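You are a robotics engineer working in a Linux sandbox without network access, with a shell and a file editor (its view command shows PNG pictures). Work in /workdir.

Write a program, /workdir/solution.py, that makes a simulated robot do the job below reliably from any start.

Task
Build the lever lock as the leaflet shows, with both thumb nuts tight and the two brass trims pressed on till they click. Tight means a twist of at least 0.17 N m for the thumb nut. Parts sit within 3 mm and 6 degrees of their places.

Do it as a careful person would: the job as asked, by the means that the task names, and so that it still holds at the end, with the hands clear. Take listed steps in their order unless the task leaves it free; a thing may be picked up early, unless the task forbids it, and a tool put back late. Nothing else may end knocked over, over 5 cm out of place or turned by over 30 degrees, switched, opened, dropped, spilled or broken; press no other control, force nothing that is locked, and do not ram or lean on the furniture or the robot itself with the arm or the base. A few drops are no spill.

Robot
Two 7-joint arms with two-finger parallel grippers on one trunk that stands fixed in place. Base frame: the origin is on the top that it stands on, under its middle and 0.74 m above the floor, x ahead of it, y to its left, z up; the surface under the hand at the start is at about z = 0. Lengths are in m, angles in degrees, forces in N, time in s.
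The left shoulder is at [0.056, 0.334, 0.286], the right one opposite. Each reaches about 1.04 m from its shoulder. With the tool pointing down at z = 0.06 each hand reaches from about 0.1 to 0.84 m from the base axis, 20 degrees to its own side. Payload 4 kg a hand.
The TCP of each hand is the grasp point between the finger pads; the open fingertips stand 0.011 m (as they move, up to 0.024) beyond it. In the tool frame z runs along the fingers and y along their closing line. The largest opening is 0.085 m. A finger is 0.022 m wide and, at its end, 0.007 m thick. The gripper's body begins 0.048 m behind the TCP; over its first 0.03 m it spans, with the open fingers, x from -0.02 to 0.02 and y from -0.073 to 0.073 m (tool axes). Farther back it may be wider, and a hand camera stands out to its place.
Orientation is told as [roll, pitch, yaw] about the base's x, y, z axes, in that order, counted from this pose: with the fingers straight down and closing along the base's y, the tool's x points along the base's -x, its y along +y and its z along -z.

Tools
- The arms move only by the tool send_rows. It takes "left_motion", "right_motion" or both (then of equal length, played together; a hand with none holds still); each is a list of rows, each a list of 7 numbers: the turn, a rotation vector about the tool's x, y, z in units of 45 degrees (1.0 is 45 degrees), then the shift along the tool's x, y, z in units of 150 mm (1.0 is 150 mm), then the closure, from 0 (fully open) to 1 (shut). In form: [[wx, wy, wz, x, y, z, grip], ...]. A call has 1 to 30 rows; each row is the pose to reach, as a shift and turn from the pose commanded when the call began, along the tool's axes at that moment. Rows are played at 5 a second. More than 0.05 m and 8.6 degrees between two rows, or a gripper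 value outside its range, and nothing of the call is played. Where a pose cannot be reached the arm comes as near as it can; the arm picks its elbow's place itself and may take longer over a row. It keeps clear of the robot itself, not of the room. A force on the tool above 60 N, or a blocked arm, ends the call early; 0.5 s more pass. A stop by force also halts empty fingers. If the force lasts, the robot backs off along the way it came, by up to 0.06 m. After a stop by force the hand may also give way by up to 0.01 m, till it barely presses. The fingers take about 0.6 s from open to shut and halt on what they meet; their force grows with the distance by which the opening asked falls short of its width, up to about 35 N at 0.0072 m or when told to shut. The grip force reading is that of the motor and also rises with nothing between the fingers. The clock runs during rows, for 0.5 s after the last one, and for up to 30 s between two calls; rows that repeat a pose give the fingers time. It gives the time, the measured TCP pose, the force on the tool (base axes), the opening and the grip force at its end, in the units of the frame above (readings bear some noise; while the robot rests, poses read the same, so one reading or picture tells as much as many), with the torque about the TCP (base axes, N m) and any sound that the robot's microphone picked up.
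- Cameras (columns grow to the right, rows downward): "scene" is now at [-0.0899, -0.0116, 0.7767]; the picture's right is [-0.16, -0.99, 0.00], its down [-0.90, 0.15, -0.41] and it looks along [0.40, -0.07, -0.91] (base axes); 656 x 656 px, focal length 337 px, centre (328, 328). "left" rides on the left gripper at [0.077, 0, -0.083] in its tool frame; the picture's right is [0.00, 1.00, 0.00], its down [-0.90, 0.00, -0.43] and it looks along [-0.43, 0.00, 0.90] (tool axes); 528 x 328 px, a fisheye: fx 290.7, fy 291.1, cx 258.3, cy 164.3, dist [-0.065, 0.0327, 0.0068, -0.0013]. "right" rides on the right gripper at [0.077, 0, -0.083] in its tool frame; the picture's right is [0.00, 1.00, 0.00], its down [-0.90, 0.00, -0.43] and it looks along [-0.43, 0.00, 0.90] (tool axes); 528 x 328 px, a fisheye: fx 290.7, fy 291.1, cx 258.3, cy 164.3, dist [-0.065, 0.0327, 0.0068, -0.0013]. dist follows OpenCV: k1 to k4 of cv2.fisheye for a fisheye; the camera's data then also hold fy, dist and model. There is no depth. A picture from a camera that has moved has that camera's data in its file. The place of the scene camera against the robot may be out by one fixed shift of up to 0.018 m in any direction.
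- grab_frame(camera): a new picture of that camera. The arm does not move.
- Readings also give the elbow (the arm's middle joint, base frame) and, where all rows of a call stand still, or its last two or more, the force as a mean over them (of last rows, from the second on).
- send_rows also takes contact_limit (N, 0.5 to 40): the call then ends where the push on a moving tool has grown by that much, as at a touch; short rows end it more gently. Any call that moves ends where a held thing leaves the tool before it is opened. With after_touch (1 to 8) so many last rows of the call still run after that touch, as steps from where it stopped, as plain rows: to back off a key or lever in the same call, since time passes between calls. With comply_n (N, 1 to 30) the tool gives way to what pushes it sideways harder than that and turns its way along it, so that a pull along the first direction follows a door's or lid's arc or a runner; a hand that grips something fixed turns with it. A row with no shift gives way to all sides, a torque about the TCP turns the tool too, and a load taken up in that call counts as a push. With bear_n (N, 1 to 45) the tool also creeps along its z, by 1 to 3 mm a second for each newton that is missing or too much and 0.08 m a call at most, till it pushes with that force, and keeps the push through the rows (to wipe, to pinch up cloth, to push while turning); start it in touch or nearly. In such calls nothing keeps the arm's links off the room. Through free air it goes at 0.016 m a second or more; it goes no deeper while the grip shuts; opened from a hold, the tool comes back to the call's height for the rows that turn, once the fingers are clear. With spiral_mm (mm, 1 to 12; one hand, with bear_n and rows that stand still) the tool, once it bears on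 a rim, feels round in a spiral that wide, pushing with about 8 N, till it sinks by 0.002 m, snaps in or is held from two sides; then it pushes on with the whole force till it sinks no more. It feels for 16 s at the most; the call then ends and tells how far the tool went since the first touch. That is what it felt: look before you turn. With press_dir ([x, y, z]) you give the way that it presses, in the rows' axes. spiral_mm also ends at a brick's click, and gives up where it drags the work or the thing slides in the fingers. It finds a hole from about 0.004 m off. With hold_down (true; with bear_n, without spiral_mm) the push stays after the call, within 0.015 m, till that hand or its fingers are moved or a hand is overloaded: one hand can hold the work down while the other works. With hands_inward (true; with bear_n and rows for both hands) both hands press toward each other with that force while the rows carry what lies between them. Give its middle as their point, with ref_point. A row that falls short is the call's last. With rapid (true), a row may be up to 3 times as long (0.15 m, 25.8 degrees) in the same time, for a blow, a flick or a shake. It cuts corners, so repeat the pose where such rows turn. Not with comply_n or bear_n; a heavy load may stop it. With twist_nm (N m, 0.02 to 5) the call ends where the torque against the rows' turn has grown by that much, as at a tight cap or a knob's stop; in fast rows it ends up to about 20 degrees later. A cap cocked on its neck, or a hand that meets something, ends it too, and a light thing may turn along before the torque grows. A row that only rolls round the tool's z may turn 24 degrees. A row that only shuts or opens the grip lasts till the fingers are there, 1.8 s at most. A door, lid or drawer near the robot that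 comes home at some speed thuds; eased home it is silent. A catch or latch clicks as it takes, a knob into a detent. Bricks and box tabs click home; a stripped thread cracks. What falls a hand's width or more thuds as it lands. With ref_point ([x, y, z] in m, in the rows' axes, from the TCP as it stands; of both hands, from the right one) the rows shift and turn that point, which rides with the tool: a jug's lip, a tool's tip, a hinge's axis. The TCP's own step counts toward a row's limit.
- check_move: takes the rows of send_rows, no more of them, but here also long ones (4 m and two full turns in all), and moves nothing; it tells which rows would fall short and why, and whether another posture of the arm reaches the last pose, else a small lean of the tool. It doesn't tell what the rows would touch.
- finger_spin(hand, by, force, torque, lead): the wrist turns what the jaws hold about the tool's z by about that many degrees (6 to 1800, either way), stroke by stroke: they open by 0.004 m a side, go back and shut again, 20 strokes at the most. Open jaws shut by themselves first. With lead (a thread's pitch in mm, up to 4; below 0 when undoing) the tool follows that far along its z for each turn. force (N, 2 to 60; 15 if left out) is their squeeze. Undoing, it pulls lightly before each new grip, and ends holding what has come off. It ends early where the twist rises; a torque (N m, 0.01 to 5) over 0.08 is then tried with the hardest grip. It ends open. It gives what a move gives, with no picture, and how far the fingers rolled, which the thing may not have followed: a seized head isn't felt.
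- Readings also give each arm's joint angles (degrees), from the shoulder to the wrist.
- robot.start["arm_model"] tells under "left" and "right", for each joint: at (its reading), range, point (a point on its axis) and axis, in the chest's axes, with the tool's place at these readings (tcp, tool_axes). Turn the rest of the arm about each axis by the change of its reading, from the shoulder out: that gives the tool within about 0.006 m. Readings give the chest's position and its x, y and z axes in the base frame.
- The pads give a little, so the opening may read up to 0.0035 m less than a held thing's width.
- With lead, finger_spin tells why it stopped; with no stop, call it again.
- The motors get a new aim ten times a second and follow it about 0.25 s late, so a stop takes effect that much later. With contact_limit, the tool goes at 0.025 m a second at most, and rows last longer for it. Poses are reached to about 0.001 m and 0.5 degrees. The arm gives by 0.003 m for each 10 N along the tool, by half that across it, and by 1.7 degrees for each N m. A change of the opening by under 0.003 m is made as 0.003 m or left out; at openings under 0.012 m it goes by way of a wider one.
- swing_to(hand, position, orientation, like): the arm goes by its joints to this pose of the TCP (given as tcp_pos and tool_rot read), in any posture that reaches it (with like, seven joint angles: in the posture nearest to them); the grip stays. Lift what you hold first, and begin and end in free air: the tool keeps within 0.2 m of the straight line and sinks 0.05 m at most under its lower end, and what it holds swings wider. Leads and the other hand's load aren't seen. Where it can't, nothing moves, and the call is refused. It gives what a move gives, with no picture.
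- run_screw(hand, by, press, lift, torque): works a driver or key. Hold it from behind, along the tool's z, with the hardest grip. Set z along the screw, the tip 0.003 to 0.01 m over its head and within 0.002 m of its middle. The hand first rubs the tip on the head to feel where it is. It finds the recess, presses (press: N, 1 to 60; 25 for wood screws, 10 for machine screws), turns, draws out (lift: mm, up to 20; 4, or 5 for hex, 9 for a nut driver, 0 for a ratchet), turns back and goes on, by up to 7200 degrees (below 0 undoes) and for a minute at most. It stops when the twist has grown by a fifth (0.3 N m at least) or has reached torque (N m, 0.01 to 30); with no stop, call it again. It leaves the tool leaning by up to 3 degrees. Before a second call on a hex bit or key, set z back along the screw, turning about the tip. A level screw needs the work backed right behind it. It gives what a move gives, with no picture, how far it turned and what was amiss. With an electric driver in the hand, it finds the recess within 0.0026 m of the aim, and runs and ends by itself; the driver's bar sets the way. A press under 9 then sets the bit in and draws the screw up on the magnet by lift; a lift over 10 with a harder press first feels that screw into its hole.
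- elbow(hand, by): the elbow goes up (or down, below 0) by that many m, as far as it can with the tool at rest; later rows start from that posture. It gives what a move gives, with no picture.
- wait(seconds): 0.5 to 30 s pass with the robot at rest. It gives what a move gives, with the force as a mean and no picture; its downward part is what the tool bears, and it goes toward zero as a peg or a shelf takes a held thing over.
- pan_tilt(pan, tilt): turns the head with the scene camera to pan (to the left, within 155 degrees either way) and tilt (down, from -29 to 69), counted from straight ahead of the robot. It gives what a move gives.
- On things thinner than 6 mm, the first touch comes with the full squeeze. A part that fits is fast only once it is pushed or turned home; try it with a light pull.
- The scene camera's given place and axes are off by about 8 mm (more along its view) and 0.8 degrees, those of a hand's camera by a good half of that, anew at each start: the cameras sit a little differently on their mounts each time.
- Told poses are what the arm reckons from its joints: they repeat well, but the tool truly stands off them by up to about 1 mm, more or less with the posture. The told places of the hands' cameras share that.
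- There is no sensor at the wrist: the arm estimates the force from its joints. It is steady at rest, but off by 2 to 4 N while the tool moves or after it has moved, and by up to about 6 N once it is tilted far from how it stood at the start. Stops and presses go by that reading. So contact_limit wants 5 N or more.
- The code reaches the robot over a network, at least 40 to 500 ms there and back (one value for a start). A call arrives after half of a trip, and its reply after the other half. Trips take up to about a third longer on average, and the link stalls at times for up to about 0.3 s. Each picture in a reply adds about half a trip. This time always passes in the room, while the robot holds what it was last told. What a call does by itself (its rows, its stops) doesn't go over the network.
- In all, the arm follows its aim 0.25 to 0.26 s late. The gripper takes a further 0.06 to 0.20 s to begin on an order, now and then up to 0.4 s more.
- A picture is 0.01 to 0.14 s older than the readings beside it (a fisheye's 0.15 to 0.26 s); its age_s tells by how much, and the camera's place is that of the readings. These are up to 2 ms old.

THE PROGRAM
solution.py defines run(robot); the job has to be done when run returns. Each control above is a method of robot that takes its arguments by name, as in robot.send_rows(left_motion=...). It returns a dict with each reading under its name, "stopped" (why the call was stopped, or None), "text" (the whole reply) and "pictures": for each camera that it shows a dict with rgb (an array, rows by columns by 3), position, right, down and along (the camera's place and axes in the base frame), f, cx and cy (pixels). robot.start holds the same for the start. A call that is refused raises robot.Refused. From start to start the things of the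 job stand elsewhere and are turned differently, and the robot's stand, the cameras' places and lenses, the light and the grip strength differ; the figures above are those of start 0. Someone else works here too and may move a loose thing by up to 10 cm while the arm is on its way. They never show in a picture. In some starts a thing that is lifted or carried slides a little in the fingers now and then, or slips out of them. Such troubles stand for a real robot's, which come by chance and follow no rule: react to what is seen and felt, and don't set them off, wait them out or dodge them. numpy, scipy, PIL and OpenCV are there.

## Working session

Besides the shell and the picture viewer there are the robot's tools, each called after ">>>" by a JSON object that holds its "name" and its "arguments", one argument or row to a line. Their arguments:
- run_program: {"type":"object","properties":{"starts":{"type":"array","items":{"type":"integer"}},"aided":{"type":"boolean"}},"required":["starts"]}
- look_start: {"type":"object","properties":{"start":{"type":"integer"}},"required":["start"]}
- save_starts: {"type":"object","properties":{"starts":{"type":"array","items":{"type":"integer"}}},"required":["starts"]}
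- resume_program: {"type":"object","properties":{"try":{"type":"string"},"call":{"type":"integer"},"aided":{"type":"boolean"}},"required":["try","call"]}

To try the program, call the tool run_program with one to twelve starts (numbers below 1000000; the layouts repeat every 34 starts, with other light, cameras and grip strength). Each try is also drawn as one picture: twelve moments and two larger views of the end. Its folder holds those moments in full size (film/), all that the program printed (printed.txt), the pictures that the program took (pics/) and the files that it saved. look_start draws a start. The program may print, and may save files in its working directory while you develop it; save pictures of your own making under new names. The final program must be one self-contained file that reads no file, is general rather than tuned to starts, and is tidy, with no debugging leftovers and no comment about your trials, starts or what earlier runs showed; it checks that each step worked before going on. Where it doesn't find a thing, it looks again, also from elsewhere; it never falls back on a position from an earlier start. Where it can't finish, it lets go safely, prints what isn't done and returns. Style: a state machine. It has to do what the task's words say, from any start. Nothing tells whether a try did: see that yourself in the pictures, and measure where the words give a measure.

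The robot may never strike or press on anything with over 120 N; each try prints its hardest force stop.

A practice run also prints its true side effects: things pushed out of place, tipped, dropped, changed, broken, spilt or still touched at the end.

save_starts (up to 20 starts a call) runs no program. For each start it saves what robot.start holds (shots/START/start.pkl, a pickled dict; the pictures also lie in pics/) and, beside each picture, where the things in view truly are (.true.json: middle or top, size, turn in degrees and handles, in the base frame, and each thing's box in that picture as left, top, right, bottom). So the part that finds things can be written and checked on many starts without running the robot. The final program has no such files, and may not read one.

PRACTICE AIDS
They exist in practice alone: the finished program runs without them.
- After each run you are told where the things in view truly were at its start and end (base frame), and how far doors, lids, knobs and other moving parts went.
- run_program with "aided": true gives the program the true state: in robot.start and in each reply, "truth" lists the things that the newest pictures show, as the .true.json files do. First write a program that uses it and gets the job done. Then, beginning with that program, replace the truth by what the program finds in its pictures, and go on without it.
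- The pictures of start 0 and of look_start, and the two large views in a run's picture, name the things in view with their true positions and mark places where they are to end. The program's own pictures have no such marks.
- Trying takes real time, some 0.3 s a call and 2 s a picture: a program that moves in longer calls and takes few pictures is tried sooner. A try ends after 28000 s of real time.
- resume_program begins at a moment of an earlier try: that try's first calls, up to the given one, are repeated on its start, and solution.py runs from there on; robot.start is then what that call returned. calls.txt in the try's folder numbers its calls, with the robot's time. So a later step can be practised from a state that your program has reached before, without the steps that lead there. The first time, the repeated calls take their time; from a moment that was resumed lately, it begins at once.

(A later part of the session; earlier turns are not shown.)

```bash
cd /workdir && ls && wc -l src/*.py
```

```text
build.sh
dev
l.sh
m.py
mont.py
pics
runs
shots
show.py
solution.py
src
src_v1
src_v2
src_v3
src_v4
start0
v
   298 src/10_geometry.py
   103 src/20_shapes.py
   190 src/25_parts.py
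   318 src/30_pictures.py
   483 src/40_finding.py
   291 src/50_limb.py
   228 src/60_arm.py
    63 src/65_views.py
   293 src/70_planning.py
   508 src/80_job.py
  2775 total
```

```bash
cd /workdir && cat src/80_job.py
```

```text
# ----------------------------------------------------------------------------------------------
# The job: a state machine in which each state is a method that gives the next one
# ----------------------------------------------------------------------------------------------

class Job:
    # How far round the place where a part was lost each search goes, and from what height.
    SEARCHES = (130, 190), (200, 160), (np.inf, 240), (90, 130), (np.inf, 170), (np.inf, 200)

    def __init__(self, robot):
        self.cell = Cell(robot)
        self.lookout = Lookout(self.cell)
        self.bench = self.planner = self.plan = self.part = self.lost = self.goal = self.held = None
        self.entry, self.gauged, self.placed, self.pressed = 0.0, 0.0, False, False
        self.tries, self.poked, self.flaws = collections.Counter(), [], []

    def run(self, state):
        while state:
            try:
                state = state()
            except (Trouble, ArithmeticError, LookupError, RuntimeError, ValueError, cv2.error) as trouble:
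                print(f"{self.kind.name}: {trouble}")
                state = self.note_slip if isinstance(trouble, Slipped) else self.recover
            except Stuck as reason:
                print(f"{self.kind.name}: {reason}")
                state = self.pass_over if self.placed else self.give_up

    @property
    def arm(self):
        return self.plan.arm

    @property
    def step(self):
        return STEPS[min(len(self.bench.fitted), len(STEPS) - 1) if self.bench else 0]

    @property
    def kind(self):
        return self.step[0]

    def seat(self, case):
        """The pose in which the next part is let go."""
        return case @ shift(z=self.kind.drop) @ self.step[1]

    def count(self, what, limit):
        self.tries[what] += 1
        if self.tries[what] > limit:
            raise Stuck(f"too many tries to {what}")
        return self.tries[what]

    # Looking round

    def find_case(self):
        turn_of_head = (None, 0, 40, -40)[self.count("find the case", 4) - 1]
        reply = self.cell.reading
        if turn_of_head is not None:
            self.cell.call("pan_tilt", pan=turn_of_head, tilt=60)
            reply = self.cell.call("grab_frame", camera="scene")
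        limbs = [arm.limb for arm in self.cell.arms]
        for _, guess in case_guesses(Picture(reply["pictures"]["scene"], "scene"))[:3]:
            self.cell.room = Room(level(guess), limbs)
            picture, _ = self.lookout.look(apply(level(guess), grid((-90, 0, 90), (-80, 0, 80), 30)), 160, sight=300)
            case, worth = see_case(picture, level(guess), 30)
            note("case", case[:3, 3], yaw_of(case), worth)
            if worth > 0.45:
                self.cell.room = Room(level(case), limbs)
                self.bench = Bench(level(case), self.cell.room)
                self.planner = Planner(self.bench)
                self.bench.observe(picture)
                return self.survey
        return self.find_case

    def scan(self, spots, height, kinds):
        """Looks at the spots until all parts of these kinds have been seen for sure."""
        while len(spots) > 2 and set(kinds) & set(self.bench.missing()):
            try:
                picture, shown = self.lookout.look(spots, height, sight=1.9 * height)
            except NoWay:
                return
            self.bench.observe(picture)
            note("scan", len(spots), shown.sum(), [kind.name for kind in self.bench.missing()])
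            if not shown.any():
                return
            spots = spots[~shown]

    def survey(self):
        self.scan(self.bench.spots(), 240, self.bench.wanted)
        return self.choose

    def seek(self):
        """Looks for the next part round the place where it was lost and all over the bench, in turn."""
        attempt = self.count("find it", len(self.SEARCHES))
        spots, (radius, height) = self.bench.spots(), self.SEARCHES[attempt - 1]
        if attempt > 1:
            self.bench.strayed = self.kind
        if self.lost is not None:
            self.scan(spots[length((spots - self.lost)[:, :2]) < radius], height, [self.kind])
        elif radius == np.inf:
            self.scan(spots, height, [self.kind])
        return self.seek if len(self.bench.of_kind(self.kind)) < self.bench.wanted.count(self.kind) else self.choose

    def lose(self, point):
        self.lost, self.tries["find it"] = point, 0

    def doubt(self, pose):
        """Notes that the part may lie anyhow near this pose."""
        self.bench.replace(self.part, Part(self.kind, pose, Bench.DOUBTFUL + 0.01, strayed=True))
        self.bench.strayed = self.kind
        self.lose(apply(pose, self.kind.middle))
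        return self.choose

    def miss(self, pictures):
        """Forgets the part, which is not where it was thought to be, and looks for it elsewhere in these pictures."""
        self.bench.refute(self.part)
        for picture in pictures:
            self.bench.observe(picture)
        return self.seek

    def examine(self):
        """Looks from two sides at a part that has strayed, to learn how it lies."""
        self.count("make out how it lies", 24)
        part, (kind, place), pictures = self.part, self.step, []
        spots = np.r_[part.points[::len(part.points) // 24 + 1], part.middle + grid((-25, 0, 25), (-25, 0, 25), 5)]
        with contextlib.suppress(NoWay):
            for _ in range(2):
                eyes = [picture.eye for picture in pictures]
                pictures.append(self.lookout.look(spots, 130, eyes, 290, self.bench.things(part))[0])
        if not pictures:
            return self.miss(pictures)
        near = length((part.middle - apply(self.bench.case @ place, kind.middle))[:2]) < 30
        if kind not in FELT and near and self.settle(self.bench.sits(pictures, kind, place)):
            return self.accept
        found = self.bench.identify(pictures, part)
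        note("examined", found.worth, found.middle, found.middle - part.middle, kind.tilt(found.pose), self.astray(found))
        for picture in pictures: show(picture, [(kind.shape, found.pose)])
        if found.worth < (0.54 if kind is FOLLOWER else 0.45):
            return self.miss(pictures)
        found.worth, found.views = max(found.worth, Bench.SURE + 0.01), pictures
        self.bench.replace(part, found)
        self.part, self.lost = found, found.middle
        if kind not in FELT and np.all(self.astray(found) < (2.2, 4.5)) and self.settle(place):
            return self.accept
        self.placed &= np.all(self.astray(found) < (6, 15))
        self.bench.observe(pictures[-1], found)
        return self.choose

    def astray(self, part):
        """By what distance and angle the part is off its place in the lock."""
        place, middle = self.bench.case @ self.step[1], shift(*part.kind.middle)
        return min((apart(part.pose @ twin @ middle, place @ middle) for twin in part.kind.twins), key=lambda off: off[1])

    # Taking a part

    def choose(self):
        if len(self.bench.fitted) == len(STEPS):
            return self.finish
        parts = self.bench.of_kind(self.kind)
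        parts = [part for part in parts if part.strayed][:1] or parts
        if not parts:
            return self.seek
        self.part = parts[0]
        if self.part.strayed and not self.part.views:
            return self.examine
        willing = [arm for arm in self.cell.arms if self.tries[arm.side] <= self.tries[self.cell.other(arm).side] + 1]
        goal = self.seat(self.bench.case)
        plan = self.planner.plan(willing, parts, goal) or (len(willing) < 2 and self.planner.plan(self.cell.arms, parts, goal))
        if not plan:
            self.count("find a way to take it", 3)
            return self.doubt(self.part.pose)
        self.plan, self.part = plan, plan.part
        note("plan", self.kind.name, self.arm.side, plan.cost, plan.final, 180 - tilt_of(plan.take.tool), 180 - tilt_of(plan.put.tool), plan.take.cost, plan.put.cost, plan.width, self.kind.tilt(plan.put.pose))
        return self.approach

    def hover(self, tool, distance, least):
        """The pose this far back from the given one, raised till the fingers can open, and how far they can: `least` or more."""
        pose = backed(tool, distance)
        headroom = Relief(pose[:3, 3], self.bench.things()).headroom(apply(pose, hand_points(WIDE, 50, 15)), 6)
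        pose = shift(z=max(0, 6 - headroom)) @ pose
        clear = (opening for opening in (WIDE, 65, 45) if self.cell.room.clearance(apply(pose, hand_points(opening))) > 5)
        return pose, max(least, next(clear, least))

    def approach(self):
        """Goes over the part and looks whether it still lies as it did."""
        self.count("get at it", 16)
        arm, part, take = self.arm, self.part, self.plan.take
        hover, opening = self.hover(take.tool, 45, take.opening)
        if opening < arm.asked_opening:
            arm.open(opening)
        self.cell.travel(arm, [raised(hover), hover, take.tool])
        arm.move(hover, opening, step=25, rest=1)
        picture, known = arm.look(), len(part.views) > 1 or part.strayed
        if self.bench.share_shown(picture, part) < 0.35:
            note("hidden", self.bench.share_shown(picture, part))
            return self.grasp if part.views else self.doubt(part.pose)
        now = self.bench.confirm(picture, part) if known else self.bench.measure(picture, part)
        note("close look", now.worth, (inverse(part.pose) @ now.pose)[:3, 3], rotation_vector(inverse(part.pose) @ now.pose), len(part.views))
        if part.strayed: show(picture, [(part.kind.shape, now.pose)])
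        if now.worth < 0.27:
            self.lose(part.middle)
            return self.miss([picture])
        if known:
            self.plan = self.plan._replace(take=take._replace(tool=now.pose @ inverse(part.pose) @ take.tool))
            part.pose = now.pose
            return self.grasp
        if now.worth < 0.46:
            return self.doubt(now.pose)
        part.pose, part.worth, part.eye, part.views = now.pose, max(now.worth, Bench.SURE + 0.01), now.eye, now.views
        self.bench.observe(picture, part)
        again = self.planner.stand(self.plan, part.pose)
        if again and again.cost < take.cost + 1 and np.all(apart(again.tool, take.tool) < (15, 25)):
            self.plan = self.plan._replace(take=again)
            return self.grasp
        state = self.choose()
        if state == self.approach and self.part is part and self.arm is arm:
            if np.all(apart(self.plan.take.tool, take.tool) < (15, 25)):
                return self.grasp
        return state

    def grasp(self):
        arm, take, width = self.arm, self.plan.take, self.plan.width
        arm.move(self.hover(take.tool, 30, take.opening)[0], take.opening, step=15, rest=2)
        fingers = apply(take.tool, hand_points(take.opening))
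        depth = -Relief(take.tool[:3, 3], self.bench.things()).headroom(fingers, 12)
        arm.move(backed(take.tool, min(max(depth, 0) + 8, length((arm.aim - take.tool)[:3, 3]))), step=6)
        arm.feel(take.tool, step=2)
        off = (inverse(arm.tool) @ take.tool)[:3, 3]
        note("down", off, take.opening, arm.opening)
        blocked = arm.tool[2, 3] - take.tool[2, 3] > 2.5 or length(off) > 4
        if blocked or not arm.close_on(width):
            note("closed", arm.opening, width)
            if arm.opening < 2:
                self.bench.refute(self.part)
            arm.open(take.opening)
            self.doubt(self.part.pose)
            raise Trouble("the fingers met something beside it" if blocked else "the fingers did not close on it")
        note("closed", arm.opening, width, arm.read("ft_force"))
        self.plan = self.plan._replace(held=shift(off[0], 0, off[2]) @ self.plan.held)
        arm.load, arm.gripped, self.placed = load_of(self.kind, self.plan.held), arm.opening, False
        closed = arm.aim
        if self.kind in FELT and self.plan.final and self.astray(self.part)[0] < 9:
            if self.kind is KEY:
                return self.release
            if arm.move(shift(z=10) @ closed, step=2, contact_limit=12):
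                arm.move(closed)
                self.goal = level(closed @ self.plan.held, self.seat(self.bench.case)[2, 3])
                return self.screw
        arm.move(shift(z=20) @ closed, step=5)
        return self.gauge if self.kind is KNOB and self.plan.final else self.carry

    def gauge(self):
        """Measures how the knob's square spindle is turned, over the bench against several backgrounds."""
        arm, held, base = self.arm, self.plan.held, shift(z=20) @ self.plan.take.tool
        points, things = np.r_[apply(held, KNOB.shape.points), hand_points(self.plan.width)], self.bench.things(self.part)
        base = shift(z=max(0, 10 - Relief(base[:3, 3], things).headroom(apply(base, points), 45))) @ base
        if length((base - arm.aim)[:2, 3]) > 10:
            self.cell.bring(arm, [base], points, things)
        self.tries["gauge"] += 1
        self.gauged, pictures = arm.opening, []
        for z, yaw in (0, 0), (15, 0), (15, 30), (15, -30), (40, -60), (40, 0), (40, 60):
            tool = about(base, yaw) @ shift(z=z) @ base
            if not yaw or self.cell.passes(arm, tool):
                arm.move(tool, step=15)
                if self.rolled():
                    return self.gauge
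                pictures.append(arm.look())
        heads = [inverse(picture.tool) @ fit([picture], KNOB_HEAD, picture.tool @ held, [1, 1, 1, 0.5, 0.5, 0]) for picture in pictures]
        held = held @ turn(z=see_spindle(pictures, np.median(heads, 0)))
        note("gauge", yaw_of(inverse(self.plan.held) @ held), np.array([see_spindle(pictures[k::2], np.median(heads, 0)) for k in (0, 1)]))
        self.plan = self.plan._replace(held=held)
        put = self.planner.stand(self.plan, self.seat(self.bench.case), seat=True)
        if not put:
            return self.set_down
        self.plan = self.plan._replace(put=put)
        return self.carry

    def rolled(self):
        """Whether the knob's faceted head has rolled between the pads since it was gauged, as their opening tells."""
        return self.kind is KNOB and abs(self.arm.opening - self.gauged) > 0.25 and self.tries["gauge"] < 5

    # Putting it in its place

    def carry(self):
        arm, put = self.arm, self.plan.put
        points = np.r_[apply(put.pose, self.kind.shape.points), apply(put.tool, hand_points(self.plan.width))]
        self.entry = max(4, -Relief(put.pose[:3, 3], self.bench.things(self.part)).headroom(points, 3))
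        self.goal, self.held = put.pose, self.plan.held
        above = shift(z=self.entry + 6) @ put.pose @ inverse(self.plan.held)
        turns = strokes(put.pose, put.tool) if self.plan.final and self.kind is NUT else []
        self.cell.bring(arm, [above, put.tool, *turns], apply(inverse(put.tool), points), self.bench.things(self.part))
        arm.move(above, step=6)
        self.tries["insert"] = 0
        return self.align if self.plan.final else self.insert

    def align(self):
        """Measures the case and the held part in one picture, so that the camera's own errors cancel."""
        if self.rolled():
            return self.gauge
        arm, plan = self.arm, self.plan
        picture = arm.look()
        held, worth = see_held(picture, self.kind, self.held, 0.05 if self.tries["insert"] else 0.25)
        case, borne_out = see_case(picture, self.bench.case, 0, [(self.kind.shape, arm.tool @ held)], self.bench.assembly())
        grip = shift(z=tip_depth(arm.opening) - 5); change = inverse(grip) @ held @ inverse(self.held) @ grip
        note("align", borne_out, (inverse(self.bench.case) @ case)[:3, 3], "held", worth, change[:3, 3], rotation_vector(change))
        show(picture, [(self.bench.assembly(), case), (self.kind.shape, arm.tool @ held)])
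        if borne_out < 0.25 or np.any(apart(case, self.bench.case) > (4, 2)):
            case = self.bench.case
        self.plan = plan._replace(held=held)
        if np.any(apart(inverse(held), inverse(self.held)) > (2.5, 4)):
            self.held = held
            self.count("follow its slides", 8)
            put = self.planner.stand(self.plan, self.seat(self.bench.case), seat=True)
            note("slid", put and put.cost)
            if not put:
                return self.set_down
            self.plan = self.plan._replace(put=put)
            arm.load = load_of(self.kind, held)
            if np.any(apart(put.tool, plan.put.tool) > (15, 20)):
                return self.carry
        twin = inverse(self.seat(self.bench.case)) @ self.plan.put.pose
        self.goal = level(self.seat(case), self.seat(case)[2, 3]) @ twin
        return self.insert

    def insert(self):
        """Lowers the part by feel. Where it does not go in, it is measured anew, and then tried a little to each side."""
        arm, failures = self.arm, self.tries["insert"]
        aside = ((0, 0), (0, 0), (1.2, 0), (-1.2, 0), (0, 1), (0, -1), (2.4, 0), (-2.4, 0), (3.6, 0), (-3.6, 0))
        self.goal = shift(*apply(turn(z=yaw_of(arm.aim @ DOWN)), [*aside[failures], 0])) @ self.goal
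        target = self.goal @ inverse(self.plan.held)
        above = shift(z=self.entry + 2) @ target
        arm.move(above, step=4)
        self.cell.sounds.discard("snap")
        arm.feel(shift(z=-2) @ target)
        note("insert", (inverse(self.bench.case) @ arm.tool - inverse(self.bench.case) @ target)[:3, 3], arm.read("ft_force"))
        if not self.plan.final:
            return self.release
        gap = arm.tool[2, 3] - target[2, 3]
        if gap > self.kind.slack:
            self.tries["insert"] += 1
            arm.move(shift(z=4) @ above, step=4)
            if self.tries["insert"] == (4 if self.kind is COVER else len(aside)):
                raise Trouble("it does not go into its place")
            if arm.opening > arm.gripped + 0.3 and self.kind is not KNOB:
                raise Trouble("it has tipped between the pads")
            return self.gauge if self.kind is KNOB and self.tries["insert"] == 4 and self.tries["gauge"] < 3 else self.align
        if self.kind is NUT and gap < 3:
            arm.move(shift(z=4) @ above, step=4)
            self.plan = self.plan._replace(held=self.plan.held @ NUT.turned(x=180))
            raise Trouble("it slides down its stud, so it is upside down")
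        return self.screw if self.kind is NUT else self.release

    def screw(self):
        """Runs the nut down in strokes round its stud, until the fingers slip on it under a firm twist."""
        arm, seated = self.arm, self.goal @ inverse(self.plan.held)
        height, half = arm.tool[2, 3] - seated[2, 3], STROKE / 2

        def sweep(start, end, z):
            return [about(self.goal, yaw) @ shift(z=z) @ seated for yaw in np.linspace(start, end, 13)]

        arm.play(sweep(0, -half, height - 1.5))
        arm.load, arm.gripped = NO_LOAD, None
        idle, firm = [0.0], 0
        while firm < 3 and height > -3:
            back, onward = sweep(-half, half, max(height, 0)), sweep(half, -half, max(height, 0) - 0.3)
            arm.play([arm.aim, *back, back[-1], *onward], [self.plan.put.opening] * 14 + [0] * 14)
            if not arm.holds(self.plan.width):
                break
            height -= STROKE / 360 * PITCH
            firm += arm.twist - np.median(idle) > TIGHT and height < 3
            idle += [arm.twist] * bool(height > 3)
            note("~stroke", height, arm.twist, yaw_of(arm.tool @ inverse(arm.aim)), arm.read("wrist_torque")[2], arm.read("ft_force"), arm.opening)
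        if firm < 3:
            arm.open(self.plan.put.opening)
            self.doubt(shift(z=max(height, 0)) @ self.goal)
            raise Trouble("it did not run down tight")
        note("tight", height)
        return self.release

    def release(self):
        arm, part, put = self.arm, self.part, self.plan.put
        arm.play([arm.tool if self.kind.drop else arm.aim])
        arm.open(put.opening)
        self.placed, self.pressed = self.plan.final, self.kind in TRIMS and "snap" in self.cell.sounds
        part.pose, part.eye, part.views = put.pose, put.pose[:3, 3] + 300 * UP, []
        if not self.plan.final and self.kind.tilt(put.pose) > 12:
            self.planner.tumbled.append(-put.pose[2, :3])
            arm.move(shift(*15 * way_out(arm.aim)[:2]) @ arm.aim, step=3)
        hover, opening = self.hover(arm.aim, 45, put.opening)
        arm.move(backed(arm.aim, 15), step=4)
        arm.move(hover, step=12)
        if self.plan.final:
            part.pose = shift(z=-self.kind.drop) @ put.pose
            arm.open(opening)
            return self.inspect
        self.count("take it anew", 8)
        return self.doubt(put.pose) if part.strayed else self.choose

    def inspect(self):
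        """Looks whether the part sits in its place. A nut that came tight, a trim that clicked and a key that went down do."""
        kind, place = self.step
        if self.settle(place if kind in FELT or self.pressed else self.bench.sits([self.arm.look()], kind, place)):
            return self.accept
        self.count("get it to sit right", 4)
        return self.doubt(self.part.pose)

    def settle(self, place):
        """Notes where in the case the part sits; tells whether it does."""
        self.goal = place
        return place is not None

    def accept(self):
        self.part.pose = self.bench.case @ self.goal
        return self.press if self.kind in TRIMS and not self.pressed else self.note_done

    def press(self):
        """Pushes the trim with the fingertips, harder and harder, until it clicks."""
        pokes = self.planner.pokes([self.arm, self.cell.other(self.arm)], Part(self.kind, shift(z=-0.5) @ self.bench.case @ self.goal))
        arm, tool = next((poke for poke in pokes if all(apart(poke[1], old)[1] > 55 for old in self.poked)), pokes[0])
        above = shift(z=12) @ tool
        self.cell.travel(arm, [raised(above), tool])
        arm.move(above, POKE, step=15, rest=1)
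        arm.feel(shift(z=-4) @ tool)
        self.cell.sounds.discard("snap")
        self.poked.append(tool)
        touch = arm.aim
        while "snap" not in self.cell.sounds and arm.read("ft_force")[2] < 54 and touch[2, 3] - arm.aim[2, 3] < 32:
            note("~push", touch[2, 3] - arm.aim[2, 3], arm.read("ft_force"), (arm.tool - tool)[:3, 3], arm.opening)
            if arm.move(shift(z=-3 if arm.read("ft_force")[2] < 42 else -1.2) @ arm.aim, step=1, rest=1):
                break
        note("press", self.cell.sounds, arm.read("ft_force"), (arm.tool - tool)[:3, 3], 180 - tilt_of(tool))
        arm.move(above, step=5)
        arm.rise()
        if "snap" not in self.cell.sounds:
            if len(self.poked) < 4:
                return self.press
            self.flaws.append(f"the {self.kind.name} did not click")
        return self.note_done

    def note_done(self):
        self.bench.fitted.append((self.kind, self.goal))
        self.bench.replace(self.part)
        self.bench.strayed, self.lost, self.placed, self.pressed = None, None, False, False
        self.bench.add([])
        for notes in self.tries, self.poked, self.planner.failed, self.planner.tumbled:
            notes.clear()
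        return self.choose

    # Troubles, and the end

    def note_slip(self):
        pose = self.arm.tool @ self.plan.held
        fall = Relief(pose[:3, 3], self.bench.things(self.part)).headroom(apply(pose, self.kind.shape.points))
        self.doubt(shift(z=-max(fall, 0)) @ pose)
        self.count("hold it", 8)
        self.back_off()
        return self.choose

    def back_off(self):
        self.arm.move(backed(self.arm.tool, 20), step=5)
        self.arm.rise()

    def recover(self):
        self.count("get over troubles", 10)
        if self.plan is None:
            return self.choose if self.bench else self.find_case
        self.tries[self.arm.side] += 1
        self.planner.failed.append((self.plan.put if self.arm.gripped else self.plan.take).tool)
        if self.arm.gripped:
            return self.set_down
        self.back_off()
        if self.tries["get over troubles"] > 1:
            self.cell.stand_back(self.bench.case[:3, 3] + 200 * UP)
        return self.choose

    def set_down(self):
        plan = self.planner.way_down(self.plan)
        if not plan:
            raise Stuck("there is no place to set it down")
        self.plan, self.part.strayed = plan, True
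        return self.carry

    def pass_over(self):
        """Goes on with the next step when a part that was let go at its place cannot be seen there or set right."""
        self.flaws.append(f"the {self.kind.name} may not sit right")
        self.goal = self.step[1]
        return self.note_done

    def give_up(self):
        for arm in self.cell.arms:
            with contextlib.suppress(Trouble):
                if arm.gripped:
                    arm.feel(shift(z=-arm.aim[2, 3]) @ arm.aim, step=3)
                    arm.open(arm.opening + 6)
            with contextlib.suppress(Trouble):
                arm.rise()
        left = STEPS[len(self.bench.fitted):] if self.bench else STEPS
        print("Not done:", ", ".join(kind.name for kind, _ in left))

    def finish(self):
        for arm in self.cell.arms:
            arm.rise()
        if "pop" in self.cell.sounds:
            self.flaws.append("a trim was heard to come off")
        print("Not done: " + ", ".join(self.flaws) if self.flaws else "The lock is built.")


def run(robot):
    job = Job(robot)
    job.run(job.find_case)
```

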